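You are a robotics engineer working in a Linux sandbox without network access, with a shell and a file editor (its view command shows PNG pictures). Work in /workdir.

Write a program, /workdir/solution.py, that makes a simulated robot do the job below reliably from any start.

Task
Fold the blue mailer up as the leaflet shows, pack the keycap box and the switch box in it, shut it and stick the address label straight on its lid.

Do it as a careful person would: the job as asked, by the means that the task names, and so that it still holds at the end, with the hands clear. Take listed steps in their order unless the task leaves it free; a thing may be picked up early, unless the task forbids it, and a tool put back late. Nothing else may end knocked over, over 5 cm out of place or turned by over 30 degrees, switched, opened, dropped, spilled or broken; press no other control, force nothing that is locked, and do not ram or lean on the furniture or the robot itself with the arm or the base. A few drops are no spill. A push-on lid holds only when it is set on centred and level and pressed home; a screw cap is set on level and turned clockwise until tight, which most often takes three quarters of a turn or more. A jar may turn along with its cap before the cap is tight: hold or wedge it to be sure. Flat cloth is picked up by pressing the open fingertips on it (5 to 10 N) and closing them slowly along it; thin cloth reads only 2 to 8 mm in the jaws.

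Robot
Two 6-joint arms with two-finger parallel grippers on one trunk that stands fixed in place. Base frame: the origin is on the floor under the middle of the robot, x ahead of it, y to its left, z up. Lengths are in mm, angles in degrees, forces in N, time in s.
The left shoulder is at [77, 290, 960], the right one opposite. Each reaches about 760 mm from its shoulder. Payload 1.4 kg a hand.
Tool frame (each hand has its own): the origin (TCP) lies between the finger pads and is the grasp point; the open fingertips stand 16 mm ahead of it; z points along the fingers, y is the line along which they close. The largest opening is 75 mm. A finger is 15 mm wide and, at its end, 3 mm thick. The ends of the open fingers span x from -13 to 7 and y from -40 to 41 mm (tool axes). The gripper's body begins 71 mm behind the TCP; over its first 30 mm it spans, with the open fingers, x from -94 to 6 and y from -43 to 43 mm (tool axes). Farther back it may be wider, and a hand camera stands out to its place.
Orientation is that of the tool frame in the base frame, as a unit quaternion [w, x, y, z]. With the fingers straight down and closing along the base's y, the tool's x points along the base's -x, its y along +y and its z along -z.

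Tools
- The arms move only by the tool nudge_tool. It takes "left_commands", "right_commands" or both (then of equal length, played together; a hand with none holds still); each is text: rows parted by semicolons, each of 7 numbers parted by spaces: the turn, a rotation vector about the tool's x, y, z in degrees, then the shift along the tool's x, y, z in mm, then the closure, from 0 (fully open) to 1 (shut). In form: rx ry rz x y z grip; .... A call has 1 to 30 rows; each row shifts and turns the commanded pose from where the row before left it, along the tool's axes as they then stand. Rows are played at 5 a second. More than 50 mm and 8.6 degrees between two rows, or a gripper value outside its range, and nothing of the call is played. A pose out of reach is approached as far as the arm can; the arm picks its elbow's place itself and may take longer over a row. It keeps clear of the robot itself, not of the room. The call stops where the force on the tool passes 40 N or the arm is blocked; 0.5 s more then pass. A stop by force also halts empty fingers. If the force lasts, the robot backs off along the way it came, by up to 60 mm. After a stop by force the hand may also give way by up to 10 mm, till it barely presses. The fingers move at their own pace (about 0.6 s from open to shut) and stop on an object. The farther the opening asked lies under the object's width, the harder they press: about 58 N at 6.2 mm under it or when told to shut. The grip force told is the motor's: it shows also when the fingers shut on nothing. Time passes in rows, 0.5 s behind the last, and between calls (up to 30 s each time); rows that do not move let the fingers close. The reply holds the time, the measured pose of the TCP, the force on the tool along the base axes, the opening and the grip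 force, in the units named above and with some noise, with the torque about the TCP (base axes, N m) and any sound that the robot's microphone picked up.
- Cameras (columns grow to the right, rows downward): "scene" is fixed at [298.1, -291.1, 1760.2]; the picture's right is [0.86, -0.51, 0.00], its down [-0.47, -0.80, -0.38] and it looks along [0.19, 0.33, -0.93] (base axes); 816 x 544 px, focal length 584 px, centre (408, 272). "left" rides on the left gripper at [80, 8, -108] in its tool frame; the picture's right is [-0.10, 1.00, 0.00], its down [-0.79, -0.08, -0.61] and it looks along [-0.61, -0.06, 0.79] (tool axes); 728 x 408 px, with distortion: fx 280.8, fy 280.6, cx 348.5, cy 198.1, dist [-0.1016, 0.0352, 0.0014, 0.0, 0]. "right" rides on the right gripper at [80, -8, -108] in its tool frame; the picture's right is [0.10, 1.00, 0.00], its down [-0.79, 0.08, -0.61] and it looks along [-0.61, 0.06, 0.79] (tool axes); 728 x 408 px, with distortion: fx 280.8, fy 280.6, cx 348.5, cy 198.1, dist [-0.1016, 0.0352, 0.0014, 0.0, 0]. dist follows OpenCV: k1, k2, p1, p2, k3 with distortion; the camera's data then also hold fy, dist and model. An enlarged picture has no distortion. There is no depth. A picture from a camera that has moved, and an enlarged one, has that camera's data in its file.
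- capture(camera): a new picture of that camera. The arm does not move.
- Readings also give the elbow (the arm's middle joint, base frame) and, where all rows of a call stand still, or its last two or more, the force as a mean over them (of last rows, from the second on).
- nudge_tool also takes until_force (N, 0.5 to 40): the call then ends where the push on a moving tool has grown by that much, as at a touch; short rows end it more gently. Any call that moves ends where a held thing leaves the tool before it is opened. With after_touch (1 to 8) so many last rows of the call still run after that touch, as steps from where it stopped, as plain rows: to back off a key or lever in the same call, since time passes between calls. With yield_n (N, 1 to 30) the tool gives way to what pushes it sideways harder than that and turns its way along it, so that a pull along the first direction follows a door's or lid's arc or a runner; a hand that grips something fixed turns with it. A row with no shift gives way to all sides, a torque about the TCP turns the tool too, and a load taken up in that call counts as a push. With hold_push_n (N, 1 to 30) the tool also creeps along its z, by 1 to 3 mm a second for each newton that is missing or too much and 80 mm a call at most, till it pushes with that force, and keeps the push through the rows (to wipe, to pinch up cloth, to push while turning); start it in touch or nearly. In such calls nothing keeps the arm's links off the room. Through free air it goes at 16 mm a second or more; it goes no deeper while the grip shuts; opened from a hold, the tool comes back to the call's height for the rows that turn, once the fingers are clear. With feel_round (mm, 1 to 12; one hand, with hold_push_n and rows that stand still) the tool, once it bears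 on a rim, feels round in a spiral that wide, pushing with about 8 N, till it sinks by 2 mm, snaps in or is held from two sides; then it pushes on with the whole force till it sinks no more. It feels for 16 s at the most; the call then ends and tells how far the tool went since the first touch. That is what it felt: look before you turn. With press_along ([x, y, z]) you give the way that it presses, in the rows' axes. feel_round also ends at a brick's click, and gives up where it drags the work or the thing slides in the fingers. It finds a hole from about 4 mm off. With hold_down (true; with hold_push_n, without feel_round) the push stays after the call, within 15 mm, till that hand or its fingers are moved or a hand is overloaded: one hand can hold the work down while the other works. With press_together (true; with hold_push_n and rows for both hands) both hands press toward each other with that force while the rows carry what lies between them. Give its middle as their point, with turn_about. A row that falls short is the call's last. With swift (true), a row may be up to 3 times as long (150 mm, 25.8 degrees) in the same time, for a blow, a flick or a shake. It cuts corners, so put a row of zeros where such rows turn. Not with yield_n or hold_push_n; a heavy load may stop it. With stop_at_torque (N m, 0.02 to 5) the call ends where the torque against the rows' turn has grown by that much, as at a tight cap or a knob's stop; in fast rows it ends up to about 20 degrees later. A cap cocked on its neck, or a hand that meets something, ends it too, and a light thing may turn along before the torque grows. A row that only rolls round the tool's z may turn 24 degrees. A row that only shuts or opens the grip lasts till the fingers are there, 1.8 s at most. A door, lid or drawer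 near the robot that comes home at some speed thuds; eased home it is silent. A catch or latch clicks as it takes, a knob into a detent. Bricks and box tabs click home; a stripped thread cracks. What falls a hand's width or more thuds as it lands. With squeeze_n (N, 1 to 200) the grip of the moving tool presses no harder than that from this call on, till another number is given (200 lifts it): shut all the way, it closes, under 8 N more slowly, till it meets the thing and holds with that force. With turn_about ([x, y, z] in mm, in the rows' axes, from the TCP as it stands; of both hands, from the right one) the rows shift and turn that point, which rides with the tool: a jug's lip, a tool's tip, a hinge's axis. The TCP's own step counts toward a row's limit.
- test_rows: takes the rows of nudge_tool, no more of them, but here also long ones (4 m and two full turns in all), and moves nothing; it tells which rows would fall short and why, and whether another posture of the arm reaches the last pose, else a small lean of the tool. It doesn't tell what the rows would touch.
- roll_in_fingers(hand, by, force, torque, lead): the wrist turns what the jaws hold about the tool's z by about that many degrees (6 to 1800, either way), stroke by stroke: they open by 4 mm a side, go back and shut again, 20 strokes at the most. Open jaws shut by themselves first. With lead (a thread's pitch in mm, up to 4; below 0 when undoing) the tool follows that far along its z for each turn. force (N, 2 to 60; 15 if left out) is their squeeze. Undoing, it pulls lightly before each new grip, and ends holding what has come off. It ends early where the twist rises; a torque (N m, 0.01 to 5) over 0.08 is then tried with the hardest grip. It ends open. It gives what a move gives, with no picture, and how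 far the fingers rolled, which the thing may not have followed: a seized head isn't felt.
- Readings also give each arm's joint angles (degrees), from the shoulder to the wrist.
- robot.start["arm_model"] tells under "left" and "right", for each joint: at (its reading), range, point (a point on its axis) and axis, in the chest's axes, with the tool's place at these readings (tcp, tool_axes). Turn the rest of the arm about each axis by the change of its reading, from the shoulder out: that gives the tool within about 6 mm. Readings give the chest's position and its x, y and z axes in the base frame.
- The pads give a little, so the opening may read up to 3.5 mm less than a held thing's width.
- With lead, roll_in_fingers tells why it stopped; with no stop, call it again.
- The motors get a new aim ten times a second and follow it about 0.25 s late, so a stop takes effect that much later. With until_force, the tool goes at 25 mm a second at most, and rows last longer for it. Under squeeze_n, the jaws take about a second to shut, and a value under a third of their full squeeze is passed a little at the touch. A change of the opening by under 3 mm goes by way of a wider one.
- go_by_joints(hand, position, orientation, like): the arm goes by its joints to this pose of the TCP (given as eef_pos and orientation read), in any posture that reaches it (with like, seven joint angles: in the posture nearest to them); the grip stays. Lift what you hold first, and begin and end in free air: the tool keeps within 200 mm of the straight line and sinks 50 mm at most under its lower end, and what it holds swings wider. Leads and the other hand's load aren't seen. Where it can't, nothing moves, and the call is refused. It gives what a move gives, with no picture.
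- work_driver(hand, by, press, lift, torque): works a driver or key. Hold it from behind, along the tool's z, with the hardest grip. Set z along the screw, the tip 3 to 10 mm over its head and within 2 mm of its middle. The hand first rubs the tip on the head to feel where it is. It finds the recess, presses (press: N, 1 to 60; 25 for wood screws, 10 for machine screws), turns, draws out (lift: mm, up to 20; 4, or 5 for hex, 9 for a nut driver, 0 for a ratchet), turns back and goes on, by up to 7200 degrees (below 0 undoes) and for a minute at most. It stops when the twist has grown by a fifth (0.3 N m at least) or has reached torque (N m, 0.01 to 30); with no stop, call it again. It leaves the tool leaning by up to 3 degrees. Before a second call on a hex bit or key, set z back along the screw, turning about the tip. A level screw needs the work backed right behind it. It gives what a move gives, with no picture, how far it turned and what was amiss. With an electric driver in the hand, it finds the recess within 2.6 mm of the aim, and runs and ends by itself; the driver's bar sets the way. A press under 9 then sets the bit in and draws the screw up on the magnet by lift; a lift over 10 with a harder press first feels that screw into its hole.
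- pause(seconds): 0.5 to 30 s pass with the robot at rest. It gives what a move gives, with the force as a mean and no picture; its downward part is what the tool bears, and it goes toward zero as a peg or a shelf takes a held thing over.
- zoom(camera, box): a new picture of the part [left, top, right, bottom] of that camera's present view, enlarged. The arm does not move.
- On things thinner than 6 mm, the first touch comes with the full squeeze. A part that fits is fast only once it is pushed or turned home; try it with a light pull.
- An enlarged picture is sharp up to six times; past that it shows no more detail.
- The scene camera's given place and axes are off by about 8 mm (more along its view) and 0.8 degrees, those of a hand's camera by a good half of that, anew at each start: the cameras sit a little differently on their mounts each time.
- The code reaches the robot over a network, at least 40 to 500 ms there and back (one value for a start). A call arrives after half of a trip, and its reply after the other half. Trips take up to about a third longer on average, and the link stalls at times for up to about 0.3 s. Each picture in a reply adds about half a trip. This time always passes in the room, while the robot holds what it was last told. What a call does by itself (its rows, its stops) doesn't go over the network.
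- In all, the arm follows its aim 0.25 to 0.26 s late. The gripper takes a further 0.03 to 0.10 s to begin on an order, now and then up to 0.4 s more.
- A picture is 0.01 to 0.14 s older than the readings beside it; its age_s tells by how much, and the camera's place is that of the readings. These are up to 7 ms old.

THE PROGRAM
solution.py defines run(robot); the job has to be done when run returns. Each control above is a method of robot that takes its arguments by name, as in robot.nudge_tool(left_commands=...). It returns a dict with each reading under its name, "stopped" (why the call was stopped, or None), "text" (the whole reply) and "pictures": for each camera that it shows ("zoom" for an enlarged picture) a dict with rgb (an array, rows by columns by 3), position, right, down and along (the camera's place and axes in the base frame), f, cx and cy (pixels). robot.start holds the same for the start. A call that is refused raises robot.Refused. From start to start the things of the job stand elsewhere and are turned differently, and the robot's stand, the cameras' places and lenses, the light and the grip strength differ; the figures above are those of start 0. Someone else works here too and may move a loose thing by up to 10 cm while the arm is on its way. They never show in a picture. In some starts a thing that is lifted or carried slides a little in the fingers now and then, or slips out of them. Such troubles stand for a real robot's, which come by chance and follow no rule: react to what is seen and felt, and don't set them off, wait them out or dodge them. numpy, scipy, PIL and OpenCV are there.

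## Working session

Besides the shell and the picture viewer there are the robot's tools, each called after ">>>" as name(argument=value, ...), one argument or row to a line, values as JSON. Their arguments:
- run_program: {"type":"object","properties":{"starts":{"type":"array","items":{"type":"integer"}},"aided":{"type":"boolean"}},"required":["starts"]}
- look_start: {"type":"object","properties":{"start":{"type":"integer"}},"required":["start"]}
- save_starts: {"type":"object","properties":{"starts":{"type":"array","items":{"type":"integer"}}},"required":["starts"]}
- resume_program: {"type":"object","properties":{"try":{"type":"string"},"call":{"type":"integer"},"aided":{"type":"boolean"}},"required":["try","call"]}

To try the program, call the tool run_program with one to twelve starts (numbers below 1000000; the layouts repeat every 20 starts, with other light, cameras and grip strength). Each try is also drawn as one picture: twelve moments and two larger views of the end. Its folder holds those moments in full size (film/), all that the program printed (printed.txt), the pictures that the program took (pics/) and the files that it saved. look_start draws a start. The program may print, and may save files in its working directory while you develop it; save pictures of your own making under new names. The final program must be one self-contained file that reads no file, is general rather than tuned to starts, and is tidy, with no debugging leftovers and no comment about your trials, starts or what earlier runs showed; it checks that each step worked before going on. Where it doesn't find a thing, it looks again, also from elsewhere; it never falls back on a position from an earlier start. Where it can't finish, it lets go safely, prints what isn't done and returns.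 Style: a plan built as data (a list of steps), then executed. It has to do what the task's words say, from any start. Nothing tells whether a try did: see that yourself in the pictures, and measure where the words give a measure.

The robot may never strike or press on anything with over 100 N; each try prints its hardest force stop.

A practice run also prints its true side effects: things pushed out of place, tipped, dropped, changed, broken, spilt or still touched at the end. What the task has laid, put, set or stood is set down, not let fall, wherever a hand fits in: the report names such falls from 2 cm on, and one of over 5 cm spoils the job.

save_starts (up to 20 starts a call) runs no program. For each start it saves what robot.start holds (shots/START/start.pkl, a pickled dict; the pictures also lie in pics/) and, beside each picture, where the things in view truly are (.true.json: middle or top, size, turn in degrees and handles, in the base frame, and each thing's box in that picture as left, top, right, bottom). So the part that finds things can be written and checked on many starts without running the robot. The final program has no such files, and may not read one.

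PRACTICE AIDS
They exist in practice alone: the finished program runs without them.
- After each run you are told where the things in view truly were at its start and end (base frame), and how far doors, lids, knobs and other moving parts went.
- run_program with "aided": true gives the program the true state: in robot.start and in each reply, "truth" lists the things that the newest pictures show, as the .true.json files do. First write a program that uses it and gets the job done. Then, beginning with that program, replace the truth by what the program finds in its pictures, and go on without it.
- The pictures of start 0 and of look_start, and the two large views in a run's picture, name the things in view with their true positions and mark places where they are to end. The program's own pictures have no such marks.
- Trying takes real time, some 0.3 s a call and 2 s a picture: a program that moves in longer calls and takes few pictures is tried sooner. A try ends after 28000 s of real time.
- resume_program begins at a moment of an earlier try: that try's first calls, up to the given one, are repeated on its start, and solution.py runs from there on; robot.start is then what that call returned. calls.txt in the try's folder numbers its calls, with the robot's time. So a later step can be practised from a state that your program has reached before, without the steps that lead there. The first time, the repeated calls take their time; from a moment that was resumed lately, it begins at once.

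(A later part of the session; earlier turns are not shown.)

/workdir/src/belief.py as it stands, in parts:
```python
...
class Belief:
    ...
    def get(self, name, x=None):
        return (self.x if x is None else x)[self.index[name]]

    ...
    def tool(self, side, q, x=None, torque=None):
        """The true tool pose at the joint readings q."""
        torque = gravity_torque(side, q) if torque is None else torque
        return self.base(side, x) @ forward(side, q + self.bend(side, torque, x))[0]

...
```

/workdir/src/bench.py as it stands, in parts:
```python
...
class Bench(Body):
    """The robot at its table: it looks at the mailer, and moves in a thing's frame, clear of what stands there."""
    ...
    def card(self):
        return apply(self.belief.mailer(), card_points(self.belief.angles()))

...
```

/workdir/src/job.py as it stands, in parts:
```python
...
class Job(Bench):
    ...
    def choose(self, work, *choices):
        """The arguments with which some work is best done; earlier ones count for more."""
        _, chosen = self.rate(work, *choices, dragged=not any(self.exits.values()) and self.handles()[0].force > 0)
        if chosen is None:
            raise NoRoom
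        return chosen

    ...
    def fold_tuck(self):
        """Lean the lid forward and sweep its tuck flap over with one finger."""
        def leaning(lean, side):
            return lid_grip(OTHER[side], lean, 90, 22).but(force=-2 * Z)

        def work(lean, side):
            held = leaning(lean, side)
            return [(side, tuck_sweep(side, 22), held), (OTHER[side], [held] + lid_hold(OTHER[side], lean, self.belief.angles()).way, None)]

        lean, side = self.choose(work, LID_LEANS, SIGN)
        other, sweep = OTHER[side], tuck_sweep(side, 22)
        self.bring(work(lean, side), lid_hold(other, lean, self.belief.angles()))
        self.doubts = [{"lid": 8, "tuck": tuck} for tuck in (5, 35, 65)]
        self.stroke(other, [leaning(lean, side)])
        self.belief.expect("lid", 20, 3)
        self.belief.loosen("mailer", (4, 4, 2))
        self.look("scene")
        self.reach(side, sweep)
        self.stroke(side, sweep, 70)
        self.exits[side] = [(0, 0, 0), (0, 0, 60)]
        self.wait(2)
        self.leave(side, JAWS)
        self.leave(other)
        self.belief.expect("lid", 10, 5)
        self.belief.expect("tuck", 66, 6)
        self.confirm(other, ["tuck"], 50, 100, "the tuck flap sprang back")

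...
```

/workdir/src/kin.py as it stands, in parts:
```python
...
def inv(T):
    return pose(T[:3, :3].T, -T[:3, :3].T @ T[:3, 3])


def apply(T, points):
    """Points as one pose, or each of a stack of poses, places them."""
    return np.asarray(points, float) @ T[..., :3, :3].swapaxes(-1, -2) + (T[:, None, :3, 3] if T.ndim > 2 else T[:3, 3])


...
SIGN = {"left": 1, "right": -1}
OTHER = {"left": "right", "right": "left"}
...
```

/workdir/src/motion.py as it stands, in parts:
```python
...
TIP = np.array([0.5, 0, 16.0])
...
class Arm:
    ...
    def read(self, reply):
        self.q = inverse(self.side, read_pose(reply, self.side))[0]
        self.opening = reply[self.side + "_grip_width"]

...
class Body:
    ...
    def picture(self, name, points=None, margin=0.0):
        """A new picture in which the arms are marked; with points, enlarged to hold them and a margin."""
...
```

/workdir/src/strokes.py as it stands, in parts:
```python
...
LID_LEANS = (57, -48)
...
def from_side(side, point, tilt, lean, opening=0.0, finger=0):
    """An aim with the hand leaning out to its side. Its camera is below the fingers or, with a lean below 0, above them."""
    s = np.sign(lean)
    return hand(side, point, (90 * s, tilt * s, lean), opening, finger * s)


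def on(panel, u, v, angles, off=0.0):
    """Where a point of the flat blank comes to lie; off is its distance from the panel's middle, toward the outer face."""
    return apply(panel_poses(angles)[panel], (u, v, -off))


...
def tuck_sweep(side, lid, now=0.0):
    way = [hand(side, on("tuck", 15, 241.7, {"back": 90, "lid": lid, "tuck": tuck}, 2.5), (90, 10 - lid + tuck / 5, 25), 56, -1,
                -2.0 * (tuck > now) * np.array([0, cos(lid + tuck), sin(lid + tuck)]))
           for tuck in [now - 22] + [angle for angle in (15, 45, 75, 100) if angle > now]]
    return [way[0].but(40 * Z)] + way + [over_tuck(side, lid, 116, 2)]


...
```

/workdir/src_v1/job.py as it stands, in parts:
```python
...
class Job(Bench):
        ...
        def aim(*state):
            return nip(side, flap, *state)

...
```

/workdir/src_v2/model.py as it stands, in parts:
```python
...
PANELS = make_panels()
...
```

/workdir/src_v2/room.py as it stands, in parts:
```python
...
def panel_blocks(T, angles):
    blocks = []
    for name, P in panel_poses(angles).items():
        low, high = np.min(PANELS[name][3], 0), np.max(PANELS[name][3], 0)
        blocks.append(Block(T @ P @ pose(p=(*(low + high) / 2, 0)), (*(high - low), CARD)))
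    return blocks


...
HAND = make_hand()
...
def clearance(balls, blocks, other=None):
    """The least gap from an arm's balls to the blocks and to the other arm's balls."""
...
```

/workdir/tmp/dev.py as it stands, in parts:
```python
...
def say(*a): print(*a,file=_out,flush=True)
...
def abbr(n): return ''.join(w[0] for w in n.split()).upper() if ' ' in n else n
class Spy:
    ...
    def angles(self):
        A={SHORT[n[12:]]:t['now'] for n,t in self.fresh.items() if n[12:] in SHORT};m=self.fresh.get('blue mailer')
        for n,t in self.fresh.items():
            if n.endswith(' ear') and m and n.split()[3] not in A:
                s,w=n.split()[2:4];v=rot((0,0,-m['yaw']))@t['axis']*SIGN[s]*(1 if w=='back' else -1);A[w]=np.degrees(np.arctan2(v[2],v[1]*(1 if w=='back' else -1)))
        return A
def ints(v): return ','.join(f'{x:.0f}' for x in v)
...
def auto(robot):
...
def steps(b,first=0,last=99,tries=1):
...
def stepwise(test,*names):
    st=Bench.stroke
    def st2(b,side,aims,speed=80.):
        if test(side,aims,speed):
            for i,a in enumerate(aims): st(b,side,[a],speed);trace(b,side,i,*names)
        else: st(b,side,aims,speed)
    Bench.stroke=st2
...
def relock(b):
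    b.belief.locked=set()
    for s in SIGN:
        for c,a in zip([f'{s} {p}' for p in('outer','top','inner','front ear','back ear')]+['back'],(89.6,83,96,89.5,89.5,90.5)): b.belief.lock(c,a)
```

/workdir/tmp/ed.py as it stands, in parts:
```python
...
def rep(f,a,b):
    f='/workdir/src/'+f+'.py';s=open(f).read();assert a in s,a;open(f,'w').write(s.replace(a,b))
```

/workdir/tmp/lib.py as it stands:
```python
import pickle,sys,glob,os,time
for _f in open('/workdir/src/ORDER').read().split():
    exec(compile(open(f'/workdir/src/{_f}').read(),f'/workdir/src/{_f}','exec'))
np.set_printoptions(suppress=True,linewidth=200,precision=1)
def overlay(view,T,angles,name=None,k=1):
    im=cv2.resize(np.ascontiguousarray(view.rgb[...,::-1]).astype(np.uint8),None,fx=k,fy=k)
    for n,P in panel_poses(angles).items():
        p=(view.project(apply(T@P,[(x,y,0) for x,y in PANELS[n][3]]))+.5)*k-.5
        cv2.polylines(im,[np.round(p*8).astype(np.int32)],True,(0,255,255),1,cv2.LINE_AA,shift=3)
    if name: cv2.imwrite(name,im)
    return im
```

```bash
cd /workdir && cat src/belief.py src/room.py; cat tmp/ed.py; cat tmp/dry.py
```

```text
# ---------------------------------------------------------------- what is known of the robot and the mailer

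LINK_MASSES = (1.2, 0.9, 0.45, 0.4, 0.6)


def gravity_torque(side, q):
    T, at, along = forward(side, q)
    places = np.array([(at[1] + at[2]) / 2, (at[2] + at[3]) / 2, (at[3] + at[4]) / 2, at[4], apply(T, (-44, 0, -90))])
    moments = cross(places - at[:, None], np.outer(LINK_MASSES, -9.81e-3 * Z)) @ along[..., None]
    return np.triu(moments[..., 0], -1).sum(1)


USUAL_TORQUE = gravity_torque("left", (30, 30, 90, 50, 90, 0))


class Belief:
    """A Kalman filter over the errors of the arms and cameras, the mailer's place and its creases' angles."""

    def __init__(self):
        blocks = {"scene": ([0] * 6, [9, 9, 12, 0.8, 0.8, 0.8]), "mailer": ([0] * 3, [30, 30, 6])}
        blocks.update({name: ([0], [0.05]) for name in CREASES})
        for side in SIGN:
            blocks[side + " offset"] = ([0] * 6, [1.5, 1.5, 1.5, 2, 2, 2])
            blocks[side + " sag"] = ([0, 0.05, 0.25, 0.2, 0, 0], [0.01, 0.1, 0.2, 0.5, 0.5, 0.01])
            blocks[side + " base"] = ([0] * 6, [7, 7, 5, 0.6, 0.6, 0.1])
            blocks[side + " mount"] = ([0] * 6, [3, 3, 4.5, 0.35, 0.35, 0.35])
        ends = np.cumsum([len(mean) for mean, _ in blocks.values()])
        self.index = {name: np.arange(end - len(blocks[name][0]), end) for name, end in zip(blocks, ends)}
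        self.x = np.concatenate([mean for mean, _ in blocks.values()]).astype(float)
        self.P = np.diag(np.concatenate([spread for _, spread in blocks.values()]) ** 2)
        self.locked, self.fit = set(), None

    def get(self, name, x=None):
        return (self.x if x is None else x)[self.index[name]]

    def expect(self, name, mean, spread):
        """Forget what was known of a block and put this guess in its place."""
        i = self.index[name]
        self.x[i] = mean
        self.P[i, :] = self.P[:, i] = 0
        self.P[i, i] = np.square(spread)

    def supposing(self, angles):
        """A copy in which some creases have about these angles."""
        other = copy.deepcopy(self)
        for crease, angle in angles.items():
            other.expect(crease, angle, 7)
        return other

    def lock(self, crease, angle):
        self.expect(crease, angle, 0.05)
        self.locked.add(crease)

    def loosen(self, name, spread):
        if name not in self.locked:
            self.P[self.index[name], self.index[name]] += np.square(spread)

    def spread(self, name):
        return np.sqrt(self.P[self.index[name], self.index[name]])

    def mailer(self, x=None):
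        return standing(self.get("mailer", x))

    def angles(self, x=None):
        return {name: self.get(name, x)[0] for name in CREASES}

    def base(self, side, x=None):
        foot = pose(p=FOOT[side])
        return foot @ twist(self.get(side + " base", x)) @ inv(foot)

    def bend(self, side, torque, x=None):
        return self.get(side + " offset", x) + self.get(side + " sag", x) * torque

    def tool(self, side, q, x=None, torque=None):
        """The true tool pose at the joint readings q."""
        torque = gravity_torque(side, q) if torque is None else torque
        return self.base(side, x) @ forward(side, q + self.bend(side, torque, x))[0]

    def joints(self, side, T):
        """The joint readings at which the tool truly is at T."""
        q = inverse(side, inv(self.base(side)) @ T)[0]
        return q - self.bend(side, gravity_torque(side, q))

    def camera(self, view):
        """A function from the state to the true pose of the camera that took a picture."""
        name, q = view.name, view.q
        if name == "scene":
            return lambda x=None: view.told @ twist(self.get("scene", x))
        mount, torque = inv(forward(name, q)[0]) @ view.told, gravity_torque(name, q)
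        return lambda x=None: self.tool(name, q, x, torque) @ mount @ twist(self.get(name + " mount", x))

    def jacobian(self, measure):
        here = measure(self.x)
        return np.stack([(measure(self.x + 0.01 * e) - here) / 0.01 for e in np.eye(len(self.x))], 1)

    def observe(self, miss, noise):
        """Take in that miss(state) is zero but for noise; False if that is too unlikely."""
        H, off = self.jacobian(miss), miss(self.x)
        sureness = np.linalg.inv(H @ self.P @ H.T + np.eye(len(H)) * noise ** 2)
        if off @ sureness @ off > 16:
            return False
        gain = self.P @ H.T @ sureness
        self.x, self.P = self.x - gain @ off, self.P - gain @ H @ self.P
        return True

    def see_mailer(self, view):
        """Fit the mailer to a picture. The fit is taken in, and True is given, if enough of its edges were found."""
        camera = self.camera(view)
        T = inv(camera()) @ self.mailer()
        loose = [crease for crease in CREASES if self.spread(crease) > 0.3]
        creases = np.array([self.index[crease][0] for crease in loose], int)

        def measure(x):
            D = inv(T) @ inv(camera(x)) @ self.mailer(x)
            return np.r_[D[:3, 3], rotvec(D[:3, :3]), (x - self.x)[creases]]

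        H = self.jacobian(measure)
        play = [0.2] * 3 + [0.1] * 3 if view.name == "scene" else [0.8] * 3 + [0.2] * 3
        S = H @ self.P @ H.T + np.diag(np.square(play + [0.02] * len(loose)))
        L, angles = np.linalg.cholesky(S), self.angles()

        def model(u):
            y = L @ u
            return T @ twist(y), {**angles, **dict(zip(loose, self.x[creases] + y[6:]))}

        doubt = 2.5 * np.sqrt(np.diag(S)).max() * view.focal[0] / np.linalg.norm(T[:3, 3])
        reaches = [reach for reach in (60, 36, 22, 14) if reach < 1.5 * doubt] + [8, 5, 3]
        fits = [fit_outline(view, model, np.zeros(len(S)), reaches)]
        if fits[0][2].score < 0.8 * fits[0][2].found:
            shifts = H[:, self.index["mailer"]] @ [(9, -9, 0, 0), (0, 0, 9, -9), (0, 0, 0, 0)]
            fits += [fit_outline(view, model, start, reaches) for start in np.linalg.solve(L, shifts).T]
        u, cov, self.fit = max(fits, key=lambda fit: fit[2].score - fit[0] @ fit[0] / 2)
        if not self.fit.good:
            return False
        gain = self.P @ H.T @ np.linalg.inv(S)
        self.x = self.x + gain @ L @ u
        self.P = self.P - gain @ (S - L @ cov @ L.T) @ gain.T
        self.P = (self.P + self.P.T) / 2
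        return True


# ---------------------------------------------------------------- keeping clear

class Block:
    """A box-shaped thing: the pose of its middle and its size."""

    def __init__(self, T, size):
        self.T, self.size = T, np.asarray(size, float)

    def distance(self, points):
        x, y, z = (np.abs((points - self.T[:3, 3]) @ self.T[:3, :3]) - self.size / 2).T
        outside = np.sqrt(np.maximum(x, 0) ** 2 + np.maximum(y, 0) ** 2 + np.maximum(z, 0) ** 2)
        return (outside + np.minimum(np.maximum(np.maximum(x, y), z), 0)).T

    def balls(self):
        """Balls that cover a flat block."""
        x, y = self.size[:2] / 2 - 7
        return np.array([(*apply(self.T, (u, v, 0)), 13.0) for u in np.linspace(-x, x, 3) for v in np.linspace(-y, y, 5)])


TABLE = Block(pose(p=(500, 0, TABLE_Z - 100)), (2000, 2000, 200))
TRUNK = [Block(pose(p=(0, 0, 840)), (322, 800, 120)), Block(pose(p=(-40, 0, 1300)), (90, 90, 900))]


class Clutter:
    """The table's top, and all on it that isn't bare wood, as high as one picture allows it to be."""

    HALF, CELL, LAYERS = 85, 8.0, 32

    def __init__(self, view, camera, known):
        self.frame = standing(WORKSPACE, 0)
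        planes = [inv(camera) @ self.frame @ pose(p=(0, 0, layer * self.CELL)) for layer in range(self.LAYERS)]
        image, shown = plan_view(view, planes[0], self.HALF, self.CELL)
        wood = cv2.morphologyEx((is_wood(image) & (chroma(image)[0] < -0.3) & shown).astype(np.uint8), cv2.MORPH_OPEN, np.ones((3, 3)))
        _, blobs, stats, _ = cv2.connectedComponentsWithStats(wood)
        top = np.zeros_like(wood)
        bare = cv2.findNonZero(wood * (stats[blobs, cv2.CC_STAT_AREA] > 100)).reshape(-1, 2)
        cv2.fillConvexPoly(top, cv2.convexHull(np.int32(np.r_[bare, self.cells(np.concatenate(known))[:0:-1].T + 0.5])), 1)
        self.inland = (ndimage.distance_transform_edt(top) - ndimage.distance_transform_edt(1 - top)) * self.CELL
        for points in known:
            outline = cv2.convexHull(np.int32(view.project(apply(inv(camera), points))))
            cv2.drawContours(view.open, [outline], 0, 0, -1)
            cv2.drawContours(view.open, [outline], 0, 0, 9)
        layers = [plan_view(view, plane, self.HALF, self.CELL) for plane in planes]
        filled = np.logical_and.accumulate([~is_wood(image) & (shown | (layer > 0)) for layer, (image, shown) in enumerate(layers)])
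        self.gaps = (ndimage.distance_transform_edt(~(filled & (self.inland > 20))) - 0.5) * self.CELL

    def cells(self, points):
        return np.moveaxis(apply(inv(self.frame), points)[..., ::-1] / self.CELL + (0, self.HALF, self.HALF), -1, 0)

    def distance(self, points):
        above = np.maximum(points[..., 2] - TABLE_Z - self.LAYERS * self.CELL, 0)
        return ndimage.map_coordinates(self.gaps, self.cells(points), order=1, mode="nearest") + above

    def support(self, points):
        """How far inside the table's edge points lie."""
        return ndimage.map_coordinates(self.inland, self.cells(points)[1:], order=1, mode="nearest")


def panel_blocks(T, angles):
    blocks = []
    for name, P in panel_poses(angles).items():
        low, high = np.min(PANELS[name][3], 0), np.max(PANELS[name][3], 0)
        blocks.append(Block(T @ P @ pose(p=(*(low + high) / 2, 0)), (*(high - low), CARD)))
    return blocks


def make_hand():
    """Balls that fill the hand: x, y, z, radius, and the way they move as the jaws open."""
    finger = [(2, -6, 2, 2), (10, -14, 2, 3), (19, -22, 2.5, 4), (28, -30, 3.3, 4), (37, -38, 5, 4), (47, -47, 7.5, 4), (64, -88, 11.5, 5)]
    balls = [(x, s * r, 16 - back, r, s) for back, end, r, count in finger for x in np.linspace(end + r, 6 - r, count) for s in (-1, 1)]
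    balls += [(x, y, z, 14, 0) for x in (-82, -57, -31, -6) for y in (-31, 0, 31) for z in (-72, -90)]
    balls += [(x, 0, -104, 10, 0) for x in (20, 40, 60)] + [(81, 0, -109, 21, 0)] + [(-44, 0, z, 31, 0) for z in (-115, -140, -166)]
    return np.array(balls, float)


HAND = make_hand()
BULKY = (HAND[:, 4] == 0).sum() + 10    # so many of an arm's last balls are not in its fingers
NO_LOAD = np.zeros((0, 4))


def arm_balls(side, q, opening, load=NO_LOAD):
    """The balls (x, y, z, radius) that fill a hand, its load, its wrist and its forearm."""
    T, at, along = forward(side, q)
    fore, out = (at[3] - at[2]) / 252, along[4] * SIGN[side]
    hand_balls = apply(T, np.concatenate([load[:, :3], HAND[:, :3] + HAND[:, 4:] * Y * opening / 2]))
    wrist = [at[3], at[4] + 61 * out, at[3] + 0.18 * (at[4] - at[3]) + 36 * out]
    backward = 0.14 * cross(fore, along[2]) - fore
    middles = np.concatenate([hand_balls, np.stack(wrist + [at[3] + back * backward for back in range(40, 221, 30)], -2)], -2)
    radii = np.concatenate([load[:, 3], HAND[:, 3], [54, 37, 34] + [35] * 7])
    return np.concatenate([middles, radii[:, None] + 0 * middles[..., :1]], -1)


def shading_balls(side, q, opening):
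    """Balls that cover all of an arm, as a camera sees it."""
    at = forward(side, q)[1]
    links = [(*(a + s * (b - a)), r) for a, b, r in ((at[1], at[2], 62), (at[2], at[3], 50)) for s in np.linspace(0, 1, 6)]
    return np.r_[arm_balls(side, q, opening) + (0, 0, 0, 5), links]


def shaded(eye, points, balls):
    """Whether balls hide each point from an eye."""
    rays, middles = points - eye, balls[:, :3] - eye
    along = rays @ middles.T / np.linalg.norm(rays, axis=1, keepdims=True)
    return ((middles ** 2).sum(1) - along ** 2 < balls[:, 3] ** 2).any(1)


def clearance(balls, blocks, other=None):
    """The least gap from an arm's balls to the blocks and to the other arm's balls."""
    middles, radii = balls[..., :3], balls[..., 3]
    gaps = [(block.distance(middles) - radii).min(-1) for block in blocks]
    if other is not None:
        gaps.append(((cdist(middles.reshape(-1, 3), other[:, :3]) - other[:, 3]).min(-1).reshape(radii.shape) - radii).min(-1) - 10)
    return np.min(gaps, 0)


def arm_gap(balls, others):
    """The least gap between two arms, but for their fingers."""
    a, b = balls[..., -BULKY:, :3], others[..., -BULKY:, :3]
    squares = (a * a).sum(-1)[..., None] + (b * b).sum(-1)[..., None, :] - 2 * a @ b.swapaxes(-1, -2)
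    return (np.sqrt(np.abs(squares)) - balls[..., -BULKY:, 3:] - others[..., None, -BULKY:, 3]).min((-1, -2))


def route(side, start, end, openings, load, blocks, other):
    """Joint angles to pass on a clear way from start to end; None if no such way is found."""
    gap = lambda q: min(clearance(arm_balls(side, q, opening, load), blocks, other) for opening in openings)
    least = min(gap(start), gap(end), 18) - 3

    def clear(a, b):
        way = np.linspace(a, b, int(np.abs(b - a).max() / 2.5) + 2)
        return all(clearance(arm_balls(side, way, opening, load), blocks, other).min() > least for opening in openings)

    if clear(start, end):
        return [end]
    random = np.random.default_rng(0)
    trees = [[start]], [[end]]
    for attempt in range(400):
        grown, far = trees[attempt % 2], trees[1 - attempt % 2]
        branch, spread = grown[random.integers(len(grown))], min(25 + attempt, 90)
        T = blend(forward(side, branch[-1])[0], forward(side, far[0][0])[0], max(0, random.uniform(-0.5, 0.6)))
        shift = spread * (random.normal(size=3) * 0.8 + (-0.2, 0.5 * SIGN[side], 0.9))
        q, margin = inverse(side, pose(p=shift) @ T @ pose(rot(random.normal(size=3) * spread / 8)))
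        if margin < 5 or gap(q) < least + 8 or not clear(branch[-1], q):
            continue
        grown.append(branch + [q])
        for meeting in sorted(far, key=lambda way: np.abs(way[-1] - q).max() + 15 * len(way))[:3]:
            if clear(q, meeting[-1]):
                return (grown[-1] + meeting[::-1])[::1 - 2 * (attempt % 2)][1:]
    return None
def sub(f,a,b,new):
    f='/workdir/src/'+f+'.py';s=open(f).read();i=s.index(a);j=s.index(b,i) if b else len(s);open(f,'w').write(s[:i]+new+s[j:])
def rep(f,a,b):
    f='/workdir/src/'+f+'.py';s=open(f).read();assert a in s,a;open(f,'w').write(s.replace(a,b))
# offline run of the plan with perfect motion and no vision
exec(open('/workdir/tmp/lib.py').read());import json,traceback
class Fake:
    Refused=Exception
    def __init__(s,n): s.start=pickle.load(open(f'/workdir/shots/{n}/start.pkl','rb'))
log=[];rowsum=[0]
def play(self,s,w,**k):
    rowsum[0]+=len(w)*.2+1
    m=np.min([[inverse(s,forward(s,q)[0])[1]]+[clearance(arm_balls(s,q,a.opening),*z) for z in((TRUNK,),([t for n,t in self.things.items() if n not in SKIP],),([],self.balls(OTHER[s])))] for a,q in w[::-2]],0)
    a=self.arms[s];a.aim,a.wanted=w[-1];a.q=a.wanted;a.opening=a.aim.opening if a.aim.opening>0 or a.opening>50 or not(self.exits[s] or len(a.load)) else a.opening
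    if (m<(2,8,0,4)).any(): log.append(f'!{s[0]}{sys._getframe(3).f_lineno}{m.round().astype(int).tolist()}')
def pinch(self,s,aims,f):
    _p(self,s,aims,f);fr=sys._getframe(1)
    w={'pick_box':lambda:fr.f_locals['size'][0]}.get(fr.f_code.co_name,lambda:2)();self.arms[s].opening=w;return w
def reset(self,s,T): a=self.arms[s];a.q=a.wanted=inverse(s,T)[0];a.aim=Aim(T,75)
def best(self,*a):
    t=time.time();r=_b(self,*a);return r
def sf(self,work,*a,**k):
    r=_sf(self,work,*a,**k)
    if sys._getframe(1).f_code.co_name=='rate' or not r or k: return r
    log.append(f'{r[0].round().astype(int).tolist()}:{r[1]:.0f}'.replace(' ',''))
    if r.room<6:
        fr=standing(r.place);o=[]
        for wi,(s,aims,p) in enumerate(work):
            for i,a in enumerate(aims):
                q,rm=inverse(s,fr@a.T);b=arm_balls(s,q,a.opening)
                g={f'j{np.minimum(q-JOINT_RANGE[:,0],JOINT_RANGE[:,1]-q).argmin()+1 if rm==range_room(q) else "far"}':rm-3,'trunk':clearance(arm_balls(s,q+yielding(s,q,fr[:3,:3]@a.force),a.opening),TRUNK)-19,**{n[:4]:clearance(b,[t])-5 for n,t in self.things.items()}}
                m=self.margin(s,[a],fr,p)
                if m<min(g.values())-.5: g['arm']=m
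                o+=[(v,f'{wi}.{i}{n}') for n,v in g.items()]
        o+=[(t.distance(apply(fr,card_points(self.belief.angles()))).min(),'card-'+n[:4]) for n,t in self.things.items()]+[(self.things['clutter'].support(apply(fr,rectangle(60,50))).min(),'edge')]
        log[-1]+=':'+','.join(n for v,n in sorted(o)[:4] if v<r.room+7)
    return r
_sf=Bench.site_for;Bench.site_for=sf
def ch(self,work,*c,**k): r=_ch(self,work,*c,**k);log.append('<'+''.join(x[0] if isinstance(x,str) else str(list(o).index(x)) for x,o in zip(r,c))+'>:99');return r
_ch=Job.choose;Job.choose=ch
_p,_b=Bench.pinch,Bench.best_site
Body.play=play;Bench.pinch=pinch;Body.reset=reset;Bench.best_site=best
Body.see_fingertips=lambda *a,**k:True
def look(self,name,scans=None,outcomes=None):
    for c,v in(('front',16),('tuck',50)):
        if c in (scans or {}) and self.angle(c)<v: self.belief.expect(c,v,1)
    self.clicks+=0;return True
Bench.look=look
_ph=Job.press_home
Job.press_home=lambda s,side:_ph(s,side) or True
Body.settle=Body.wait=Body.picture=Body.camera=Job.survey=Job.sight_box=Job.sight_label=lambda *a,**k:None
find_box=find_label=lambda v,c,g,*a,**k:(g,1)
Bench.search_near=lambda *a:True
_dr=Bench.drag
def dr(s,side,a,b):
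    if sys._getframe(1).f_code.co_name=='slide_box': log.append(f'slide{side[0]}{(b-a)[:2]}:0')
    _dr(s,side,a,b)
Bench.drag=dr
_pl=Job.pick_label
def pl(s,*a):
    try: _pl(s,*a)
    except Trouble as e:
        if 'jaws' not in str(e): raise
        del s.things['label']
Job.pick_label=pl
def start(self):
    T={t['name']:t for f in glob.glob(f'/workdir/shots/{N}/pics/*.true.json') for t in json.load(open(f))['things']}
    for s in SIGN: self.reset(s,self.parking[s]);self.belief.expect(s+' sag',[0]*6,.1)
    if os.path.exists(f'/workdir/tmp/lay/{N}.pkl'):
        d=pickle.load(open(f'/workdir/tmp/lay/{N}.pkl','rb'));self.belief.expect('mailer',d.pop('site'),1)
        for n,v in d.items(): c=Clutter if n=='clutter' else Block;o=c.__new__(c);o.__dict__.update(v);self.things[n]=o
        for n in BOXES:
            if os.environ.get('NOBOX') and self.things[n].distance(self.card()).min()<float(os.environ['NOBOX']): del self.things[n]
        return
    P=lambda n,h:standing((*T[n]['centre'][:2],T[n]['yaw']),h)
    self.belief.expect('mailer',site_of(P('blue mailer',0)),1);known=[apply(self.belief.mailer(),EDGES[n][0]) for n in PANELS]
    for n in BOXES:
        if n in T: self.things[n]=box_block(n,P(n,17))
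    if 'address label' in T: l=P('address label',75);self.things.update(feeder=feeder_block(l),label=Block(l,(*LABEL,10)))
    c=self.things['clutter']=Block(pose(p=(1300,0,0)),(1000,3000,3000));c.support=lambda p:p[...,0]-200
PLAN[0]=("start",start,())
for N in map(int,sys.argv[1:]):
    j=Job(Fake(N));t0=time.time();rowsum[0]=0;out=[]
    for name,f,args in PLAN[:int(os.environ.get("TO",99))]:
        log.clear();SKIP=(args[0],) if f is Job.pack else tuple(BOXES) if f is Job.find_things else ('label','feeder') if 'label' in name else ()
        try:
            try: f(j,*args)
            except NoRoom: log.append('NOROOM:0');j.cramped=True;j.recover();f(j,*args)
        except (Trouble,KeyError) as e: log.append(f'TROUBLE {e} @{[x.lineno for x in traceback.extract_tb(e.__traceback__) if "job" in x.filename]}');j.exits={s:[] for s in SIGN};[reset(j,s,j.parking[s]) for s in SIGN]
        if os.environ.get('V') or any(l[0] in'!T' or int(l.split(':')[1])<6 for l in log): out.append(f'  {name.replace("the ","")}: '+' '.join(dict.fromkeys(log)).replace(':99',''))
    print(N,'cpu',round(time.time()-t0),'robot s',round(rowsum[0]),*out,sep='\n' if 0 else ' ' if not out else '\n'.replace('\n',' ') ) if not out else print(N,'cpu',round(time.time()-t0),'robot s',round(rowsum[0]),'\n'+'\n'.join(out))
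```

```bash
cd /workdir && RAW=1 python3 tmp/lk.py 113_10:303,308,314,316,318,320; sed -n '300,322p' runs/113_start10/calls.txt | cut -c1-150; ls start0/pics; ls tmp/*.png | head -40
```

```text
300 610.8 s capture
301 611.5 s capture
302 616.1 s nudge_tool
303 616.4 s capture
304 619.0 s nudge_tool
305 620.4 s nudge_tool
306 622.4 s nudge_tool
307 624.4 s nudge_tool
308 624.8 s zoom
309 628.6 s nudge_tool
310 632.9 s nudge_tool
311 635.8 s pause
312 637.5 s nudge_tool
313 639.3 s nudge_tool
314 639.6 s capture
315 643.2 s nudge_tool
316 643.5 s zoom
317 648.5 s nudge_tool
318 648.9 s capture
319 652.4 s nudge_tool
320 652.7 s zoom
321 653.9 s zoom
000_left.json
000_left.png
000_right.json
000_right.png
000_scene.json
000_scene.png
tmp/a.png
tmp/b.png
tmp/m0.png
tmp/m1.png
tmp/m2.png
tmp/m3.png
tmp/m4.png
tmp/rect.png
```

View /workdir/tmp/a.png

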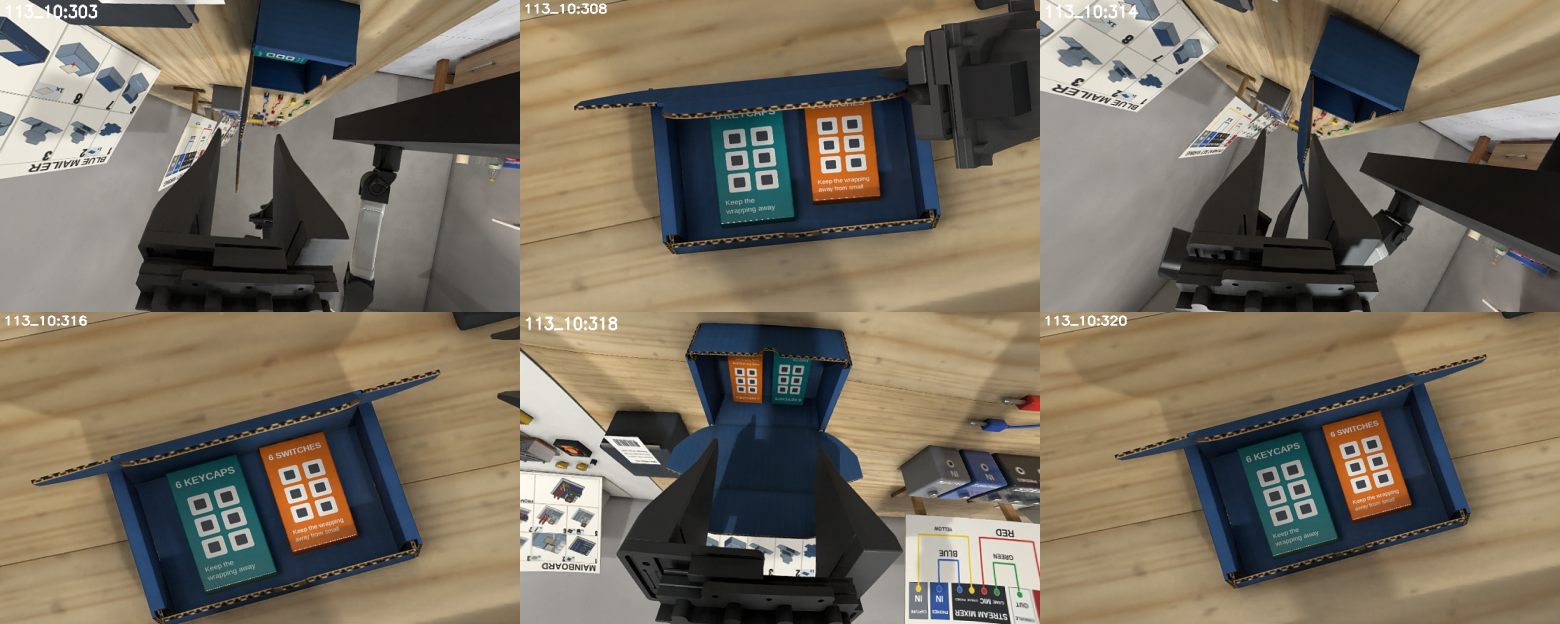

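```bash
cd /workdir && cat >> tmp/dev.py <<'EOF'
def stepwise2(test,*names,cam=lambda side:OTHER[side]):
    st=Bench.stroke
    def st2(b,side,aims,speed=80.):
        if test(side,aims,speed):
            for i,a in enumerate(aims):
                st(b,side,[a],speed);c=cam(side)
                b.picture(c,b.card(),40) if c=='scene' else b.picture(c)
                m=b.robot.fresh.get('blue mailer',dict(centre=[0]*3,yaw=0,tilt=0));arm=b.arms[side];M=inv(arm.frame);A=b.robot.angles()
                say('  ',b.robot.n,i,'aim',ints(apply(M@arm.aim.T,TIP)),'is',ints(apply(M@b.tool(side),TIP)),'w',arm.opening,*[f'{abbr(n)}={A.get(n,-99):.0f}' for n in names],ints(m['centre']),m['yaw'],m['tilt'])
        else: st(b,side,aims,speed)
    Bench.stroke=st2
EOF
cat > tmp/r.py <<'EOF'
def run(robot):
    b,i=auto(robot);relock(b)
    stepwise2(lambda side,aims,speed: speed==70,'lid','tuck','front')
    steps(b,i,15,1)
EOF
./mk tmp/r.py
```

```text
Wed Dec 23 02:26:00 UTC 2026
```

>>> resume_program(
  try="108_start10",
  call=301,
  aided=true,
)

```text
start 10: the program ran to its end; ended at 659 s after 31 calls; force stops 0; side effects: none; picture: runs/114_start10/film.png
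truly, at the start (base frame, mm): blue mailer middle [302.0, 50.0, 741.0], turned -88.0 degrees; keycap box middle [575.0, 260.0, 748.0], turned -105.0 degrees; blue mailer inside top [306.0, 50.0, 743.0], turned -88.0 degrees; switch box middle [386.0, -183.0, 748.0], turned -41.0 degrees; address label middle [466.0, -133.0, 815.0], turned -86.0 degrees; blue mailer left back ear middle [377.0, 151.0, 741.0], turned to 0.0 degrees (shut 90.0, open 0.0); blue mailer left wall top middle [298.0, 191.0, 741.0], turned to -0.0 degrees (shut 90.0, open 0.0); blue mailer left outer wall middle [299.0, 159.0, 741.0], turned to -0.0 degrees (shut 90.0, open 0.0); blue mailer left inner wall middle [297.0, 222.0, 741.0], turned to -0.0 degrees (shut 90.0, open 0.0); blue mailer right inner wall middle [307.0, -121.0, 741.0], turned to -0.0 degrees (shut 90.0, open 0.0); blue mailer right wall top middle [306.0, -90.0, 741.0], turned to -0.0 degrees (shut 90.0, open 0.0); label feeder middle [509.0, -130.0, 777.0], turned -86.0 degrees; blue mailer left lid wing middle [456.0, 145.0, 741.0], turned to 0.0 degrees (shut 90.0, open 0.0); blue mailer right outer wall middle [305.0, -59.0, 741.0], turned to -0.0 degrees (shut 90.0, open 0.0); blue mailer right back ear middle [383.0, -46.0, 741.0], turned to 0.0 degrees (shut 90.0, open 0.0); blue mailer left front ear middle [222.0, 147.0, 741.0], turned to -0.0 degrees (shut 90.0, open 0.0)
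truly, at the end (base frame, mm): blue mailer middle [361.0, 67.0, 741.0], turned -99.0 degrees; keycap box middle [371.0, 94.0, 751.0], turned -99.0 degrees; blue mailer inside top [365.0, 67.0, 743.0], turned -99.0 degrees; switch box middle [366.0, 37.0, 751.0], turned -101.0 degrees; address label middle [466.0, -133.0, 815.0], turned -86.0 degrees; blue mailer tuck flap middle [378.0, 64.0, 913.0], turned to 32.6 degrees (shut 90.0, open 0.0); blue mailer lid middle [403.0, 60.0, 847.0], turned to 11.5 degrees (shut 90.0, open 0.0); blue mailer front wall middle [309.0, 76.0, 770.0], turned to 85.5 degrees (shut 90.0, open 0.0); blue mailer right wall top middle [348.0, -9.0, 799.0], turned to 83.5 degrees (shut 90.0, open 0.0); blue mailer right lid wing middle [389.0, -28.0, 847.0], turned to -0.9 degrees (shut 90.0, open 0.0); blue mailer left wall top middle [374.0, 143.0, 799.0], turned to 83.2 degrees (shut 90.0, open 0.0); blue mailer left lid wing middle [418.0, 149.0, 847.0], turned to -0.3 degrees (shut 90.0, open 0.0); blue mailer right front ear middle [318.0, -4.0, 770.0], turned to 89.4 degrees (shut 90.0, open 0.0); blue mailer right inner wall middle [349.0, -5.0, 772.0], turned to 95.7 degrees (shut 90.0, open 0.0); blue mailer right outer wall middle [348.0, -12.0, 770.0], turned to 89.5 degrees (shut 90.0, open 0.0); blue mailer left front ear middle [343.0, 148.0, 770.0], turned to 89.4 degrees (shut 90.0, open 0.0)
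truly, parts that move: blue mailer left back ear turns from 90 (shut) to 0 (open) degrees: 0 at the start, 0 to 0 on the way, 0 at the end; blue mailer left wall top turns from 90 (shut) to 0 (open) degrees: -0 at the start, -0 to 83.2 on the way, 83.2 at the end; blue mailer left outer wall turns from 90 (shut) to 0 (open) degrees: -0 at the start, -0 to -0 on the way, -0 at the end; blue mailer left inner wall turns from 90 (shut) to 0 (open) degrees: -0 at the start, -0 to 96.1 on the way, 96.1 at the end; blue mailer right inner wall turns from 90 (shut) to 0 (open) degrees: -0 at the start, -0 to 95.7 on the way, 95.7 at the end; blue mailer right wall top turns from 90 (shut) to 0 (open) degrees: -0 at the start, -0 to 83.6 on the way, 83.5 at the end; blue mailer left lid wing turns from 90 (shut) to 0 (open) degrees: 0 at the start, -0.3 to 0 on the way, -0.3 at the end; blue mailer right outer wall turns from 90 (shut) to 0 (open) degrees: -0 at the start, -0 to 89.5 on the way, 89.5 at the end
```

```bash
cd /workdir && ./show 15; RAW=1 C=4 W=390 python3 tmp/lk.py 114_10:310-324
```

```text
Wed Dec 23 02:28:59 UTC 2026
=== runs/114_start10
## 15 fold the tuck flap over call 301 t 611.5 cpu 0
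   chose (57,'left')
  303 r 83-18 373,67,-97 err 4,1,0 back=90/86 LI=96 RI=96/96
     right pinch 306 aim 56,48,109 is 55,49,110 lag [ 0.2  0.6 -0.2 -0.   0.2 -0.1] w 2.3 F -0,-1,1
   site 373,67,-97 16
  308 s 156-9 373,66,-97 err 7,0,-0 lid=20/23
   311 0 aim -15,43,232 is -11,41,233 w 57.1 lid=23 tuck=4 front=86 366,66,742 -97.0 1
   313 1 aim -15,43,192 is -14,40,192 w 56.8 lid=23 tuck=4 front=86 366,66,742 -97.0 1
   315 2 aim -15,21,183 is -14,15,180 w 56.8 lid=23 tuck=30 front=86 365,66,742 -96.0 0
   317 3 aim -15,9,165 is -15,7,167 w 56.8 lid=23 tuck=47 front=85 365,66,742 -96.0 0
   319 4 aim -15,5,144 is -16,4,151 w 56.9 lid=24 tuck=63 front=85 365,66,741 -96.0 0
   321 5 aim -15,9,126 is -16,4,142 w 57.2 lid=24 tuck=71 front=85 365,66,742 -96.0 0
   323 6 aim -15,9,117 is -16,1,134 w 43.8 lid=25 tuck=82 front=85 367,65,742 -96.0 0
  327 r UNSEEN 122-0 367,66,-100 err 6,-1,-1 lid=10/12 tuck=66/33
  329 s 191-31 367,68,-100 err 6,1,-1 tuck=34/33
  331 r 135-6 368,67,-100 err 7,0,-1 
TROUBLE 15 Trouble('the tuck flap sprang back') ['fold_tuck:self.confirm(other, ["tuck"], 50, 100, "', 'confirm:raise Trouble(complaint)']
  332 peek failed 368,67,-100 err 7,0,-1 
```

View /workdir/tmp/a.png

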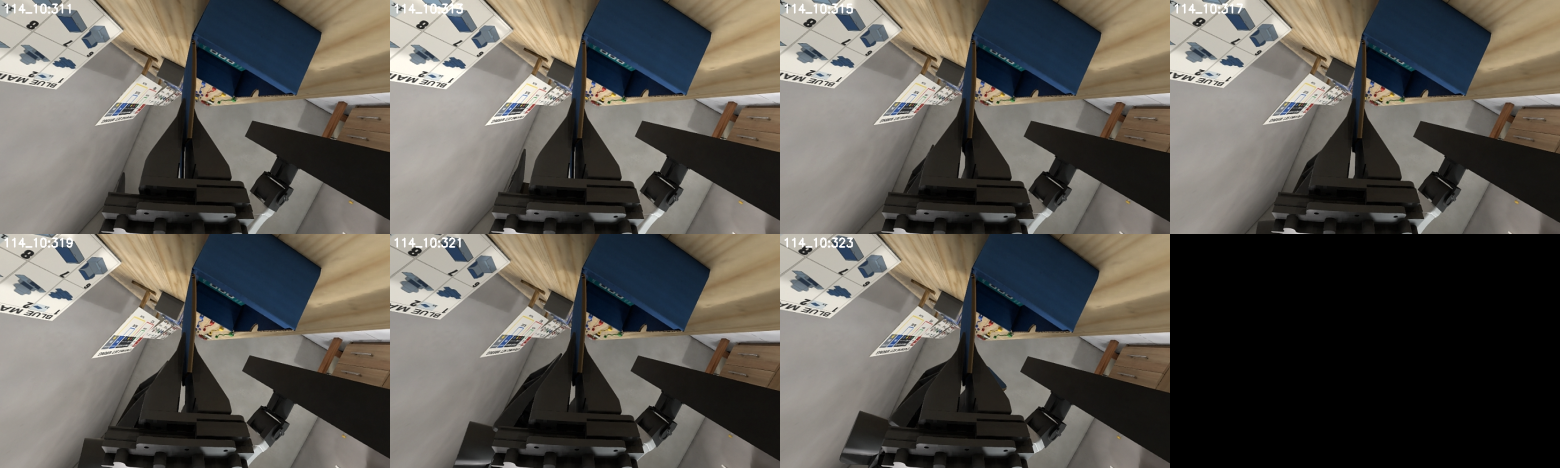

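```bash
cd /workdir && cat tmp/lib.py; cat > tmp/t.py <<'EOF'
exec(open('/workdir/tmp/lib.py').read())
def hb(aim): return np.c_[apply(aim.T,HAND[:,:3]+HAND[:,4:]*Y*aim.opening/2),HAND[:,3]]
def g(side,lean,u,v,lid): return from_side(side,on('lid',u,v,{'back':90,'lid':lid}),-lid,lean,3)
for lean,u,v in((57,56,160),(62,49,150),(57,60,150),(57,60,140),(65,58,150),(70,58,150),(57,80,155),(-48,56,160)):
    a=g('right',lean,u,v,22)
    o=[]
    for t in(0,30,60,90,116):
        bl=dict(zip(PANELS,panel_blocks(np.eye(4),{'back':90,'lid':22,'tuck':t})))
        o.append(clearance(hb(a),[bl['tuck']]))
    print(lean,u,v,np.round(o,1),[round(float(clearance(hb(s),[],hb(a))+10)) for s in tuck_sweep('left',22)],hb(a)[:,2].min().round())
EOF
python3 tmp/t.py
```

```text
import pickle,sys,glob,os,time
for _f in open('/workdir/src/ORDER').read().split():
    exec(compile(open(f'/workdir/src/{_f}').read(),f'/workdir/src/{_f}','exec'))
np.set_printoptions(suppress=True,linewidth=200,precision=1)
def overlay(view,T,angles,name=None,k=1):
    im=cv2.resize(np.ascontiguousarray(view.rgb[...,::-1]).astype(np.uint8),None,fx=k,fy=k)
    for n,P in panel_poses(angles).items():
        p=(view.project(apply(T@P,[(x,y,0) for x,y in PANELS[n][3]]))+.5)*k-.5
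        cv2.polylines(im,[np.round(p*8).astype(np.int32)],True,(0,255,255),1,cv2.LINE_AA,shift=3)
    if name: cv2.imwrite(name,im)
    return im
57 56 160 [ 1.5  0.2 -0.4  0.  -0.8] [70, 53, 54, 46, 37, 26, 20] 103.0
62 49 150 [ 1.1 -1.2  0.1  0.1 -1.8] [75, 62, 63, 53, 44, 34, 26] 85.0
57 60 150 [2.3 0.8 5.9 4.9 3.7] [77, 63, 64, 52, 44, 35, 28] 93.0
57 60 140 [ 2.3 -2.6  8.   6.5  5.9] [80, 67, 68, 56, 45, 41, 33] 84.0
65 58 150 [11.   9.5 11.1 10.   8.6] [88, 75, 77, 65, 56, 45, 39] 78.0
70 58 150 [15.7 15.4 15.3 14.4 12.9] [97, 83, 86, 75, 63, 54, 48] 66.0
57 80 155 [18.4 18.6 23.6 23.2 22.1] [94, 75, 75, 67, 58, 49, 44] 98.0
-48 56 160 [22.7 22.2 22.  21.2 18.1] [64, 41, 41, 38, 35, 37, 41] 87.0
```

```bash
cd /workdir && python3 - <<'EOF'
exec(open('tmp/ed.py').read())
rep('job','''        lean, side = self.choose(work, LID_LEANS, SIGN)
        other, sweep = OTHER[side], tuck_sweep(side, 22)''','''        lean, side = self.choose(work, (69, -48), SIGN)
        other, sweep = OTHER[side], tuck_sweep(side, 22)''')
EOF
cat > tmp/r.py <<'EOF'
def run(robot):
    b,i=auto(robot);relock(b)
    stepwise(lambda side,aims,speed: speed==60,'lid','tuck','left wing','right wing','front')
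    steps(b,i,18,1)
EOF
./mk tmp/r.py
```

```text
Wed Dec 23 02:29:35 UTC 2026
```

>>> resume_program(
  try="108_start10",
  call=301,
  aided=true,
)

```text
start 10: the program ran to its end; ended at 719 s after 57 calls; force stops 0; side effects: none; picture: runs/115_start10/film.png
truly, at the start (base frame, mm): blue mailer middle [302.0, 50.0, 741.0], turned -88.0 degrees; keycap box middle [575.0, 260.0, 748.0], turned -105.0 degrees; blue mailer inside top [306.0, 50.0, 743.0], turned -88.0 degrees; switch box middle [386.0, -183.0, 748.0], turned -41.0 degrees; address label middle [466.0, -133.0, 815.0], turned -86.0 degrees; blue mailer left back ear middle [377.0, 151.0, 741.0], turned to 0.0 degrees (shut 90.0, open 0.0); blue mailer left wall top middle [298.0, 191.0, 741.0], turned to -0.0 degrees (shut 90.0, open 0.0); blue mailer left outer wall middle [299.0, 159.0, 741.0], turned to -0.0 degrees (shut 90.0, open 0.0); blue mailer left inner wall middle [297.0, 222.0, 741.0], turned to -0.0 degrees (shut 90.0, open 0.0); blue mailer right inner wall middle [307.0, -121.0, 741.0], turned to -0.0 degrees (shut 90.0, open 0.0); blue mailer right wall top middle [306.0, -90.0, 741.0], turned to -0.0 degrees (shut 90.0, open 0.0); label feeder middle [509.0, -130.0, 777.0], turned -86.0 degrees; blue mailer left lid wing middle [456.0, 145.0, 741.0], turned to 0.0 degrees (shut 90.0, open 0.0); blue mailer right outer wall middle [305.0, -59.0, 741.0], turned to -0.0 degrees (shut 90.0, open 0.0); blue mailer right back ear middle [383.0, -46.0, 741.0], turned to 0.0 degrees (shut 90.0, open 0.0); blue mailer left front ear middle [222.0, 147.0, 741.0], turned to -0.0 degrees (shut 90.0, open 0.0)
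truly, at the end (base frame, mm): blue mailer middle [334.0, 78.0, 741.0], turned -82.0 degrees; keycap box middle [334.0, 106.0, 751.0], turned -82.0 degrees; blue mailer inside top [338.0, 78.0, 743.0], turned -82.0 degrees; switch box middle [348.0, 49.0, 751.0], turned -84.0 degrees; address label middle [466.0, -133.0, 815.0], turned -86.0 degrees; blue mailer left lid wing middle [361.0, 172.0, 847.0], turned to 4.7 degrees (shut 90.0, open 0.0); blue mailer tuck flap middle [348.0, 80.0, 910.0], turned to 43.1 degrees (shut 90.0, open 0.0); blue mailer lid middle [375.0, 84.0, 847.0], turned to 8.0 degrees (shut 90.0, open 0.0); blue mailer left wall top middle [324.0, 154.0, 799.0], turned to 82.8 degrees (shut 90.0, open 0.0); blue mailer right lid wing middle [364.0, 13.0, 844.0], turned to 91.0 degrees (shut 90.0, open 0.0); blue mailer left inner wall middle [324.0, 151.0, 772.0], turned to 96.4 degrees (shut 90.0, open 0.0); blue mailer left outer wall middle [323.0, 158.0, 770.0], turned to 89.6 degrees (shut 90.0, open 0.0); blue mailer front wall middle [285.0, 71.0, 770.0], turned to 91.3 degrees (shut 90.0, open 0.0); blue mailer back wall middle [384.0, 85.0, 770.0], turned to 91.3 degrees (shut 90.0, open 0.0); blue mailer right wall top middle [345.0, 1.0, 799.0], turned to 83.3 degrees (shut 90.0, open 0.0); blue mailer left front ear middle [296.0, 150.0, 768.0], turned to 89.4 degrees (shut 90.0, open 0.0)
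truly, parts that move: blue mailer left back ear turns from 90 (shut) to 0 (open) degrees: 0 at the start, 0 to 89.4 on the way, 89.4 at the end; blue mailer left wall top turns from 90 (shut) to 0 (open) degrees: -0 at the start, -0 to 83.2 on the way, 82.8 at the end; blue mailer left outer wall turns from 90 (shut) to 0 (open) degrees: -0 at the start, -0 to 89.6 on the way, 89.6 at the end; blue mailer left inner wall turns from 90 (shut) to 0 (open) degrees: -0 at the start, -0 to 96.4 on the way, 96.4 at the end; blue mailer right inner wall turns from 90 (shut) to 0 (open) degrees: -0 at the start, -0 to 95.9 on the way, 95.9 at the end; blue mailer right wall top turns from 90 (shut) to 0 (open) degrees: -0 at the start, -0 to 83.6 on the way, 83.3 at the end; blue mailer left lid wing turns from 90 (shut) to 0 (open) degrees: 0 at the start, -0.6 to 10.4 on the way, 4.7 at the end; blue mailer right outer wall turns from 90 (shut) to 0 (open) degrees: -0 at the start, -0 to 89.6 on the way, 89.6 at the end
```

```bash
cd /workdir && ./show 15
```

```text
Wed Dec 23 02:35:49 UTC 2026
=== runs/115_start10
## 15 fold the tuck flap over call 301 t 611.5 cpu 0
   chose (-48,'right')
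  304 l 69-0 375,68,-97 err 6,2,0 back=90/86 lid=-2/3 LI=96/96 RI=96
     left pinch 309 aim -56,48,109 is -56,47,108 lag [ 0.1  0.5 -0.1 -0.4 -0.1  0.4] w 1.9 F 0,-0,0
   site 375,68,-97 16
  311 s 166-8 368,69,-97 err 6,3,-0 lid=21/19 tuck=2/4
  317 l 74-4 367,69,-95 err 7,2,1 lid=10/8 tuck=62/57
## 16 fold the right wing in call 317 t 640.9 cpu 2
   chose (57,)
  320 l 153-5 366,68,-95 err 6,1,1 tuck=61/57
     left pinch 325 aim -42,-53,30 is -42,-53,30 lag [-0.1 -0.2 -0.2  0.1  0.4 -0.2] w 2.5 F 1,-1,0
   site 366,68,-95 16
  328 r 79-0 363,67,-96 err 4,0,-1 
   ! 330 ['stopped in row 7 (right hand): the held thing left the tool; the commanded pose is now the measured one']
     right pinch 330 aim 44,39,103 is 50,45,96 lag [0. 0. 0. 0. 0. 0.] w 7.9 F -1,-0,-1
  334 l UNSEEN 154-5 365,70,-95 err 6,2,0 lid=6 tuck=59 RW=95/94
   RESET 335 left [-0.5  0.4 -0.8  0.8  0.2  0.1]
  338 s 219-9 365,71,-95 err 6,3,-0 
## 17 fold the left wing in call 338 t 680.4 cpu 3
   chose (-48,)
   RESET 339 right [ 0.2  1.  -0.8  0.3  0.4  0.6]
  342 r 138-7 365,71,-95 err 6,3,-0 
     right pinch 344 aim 42,-53,30 is 42,-53,31 lag [ 0.1  0.8 -0.6 -0.3  0.3  0.1] w 2.4 F -0,-3,2
   site 365,71,-95 16
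  347 l 59-2 366,70,-95 err 7,2,-0 
     left pinch 349 aim -44,42,104 is -48,48,103 lag [ 0.7 -0.7  0.8  0.5 -0.2  0.3] w 8.1 F 5,2,-1
  353 r UNSEEN 9-86 366,70,-95 err 31,-8,-13 front=86/91 tuck=57/43 LW=96/5 RW=95/91
  355 s 153-46 341,80,-82 err 6,2,-0 front=91/91 tuck=56/43 LW=10/5
  357 r 153-2 340,81,-82 err 6,3,-0 tuck=51/43 LW=11/5
TROUBLE 17 Trouble('the wing sprang back') ['fold_wing:self.confirm(other, [wing], 90, 120, "th', 'confirm:raise Trouble(complaint)']
  358 peek failed 340,81,-82 err 6,3,-0 tuck=51/43 LW=11/5
```

```bash
cd /workdir && python3 tmp/lk.py 115_10:328,334,338,347,353,355
```

```text
(no output)
```

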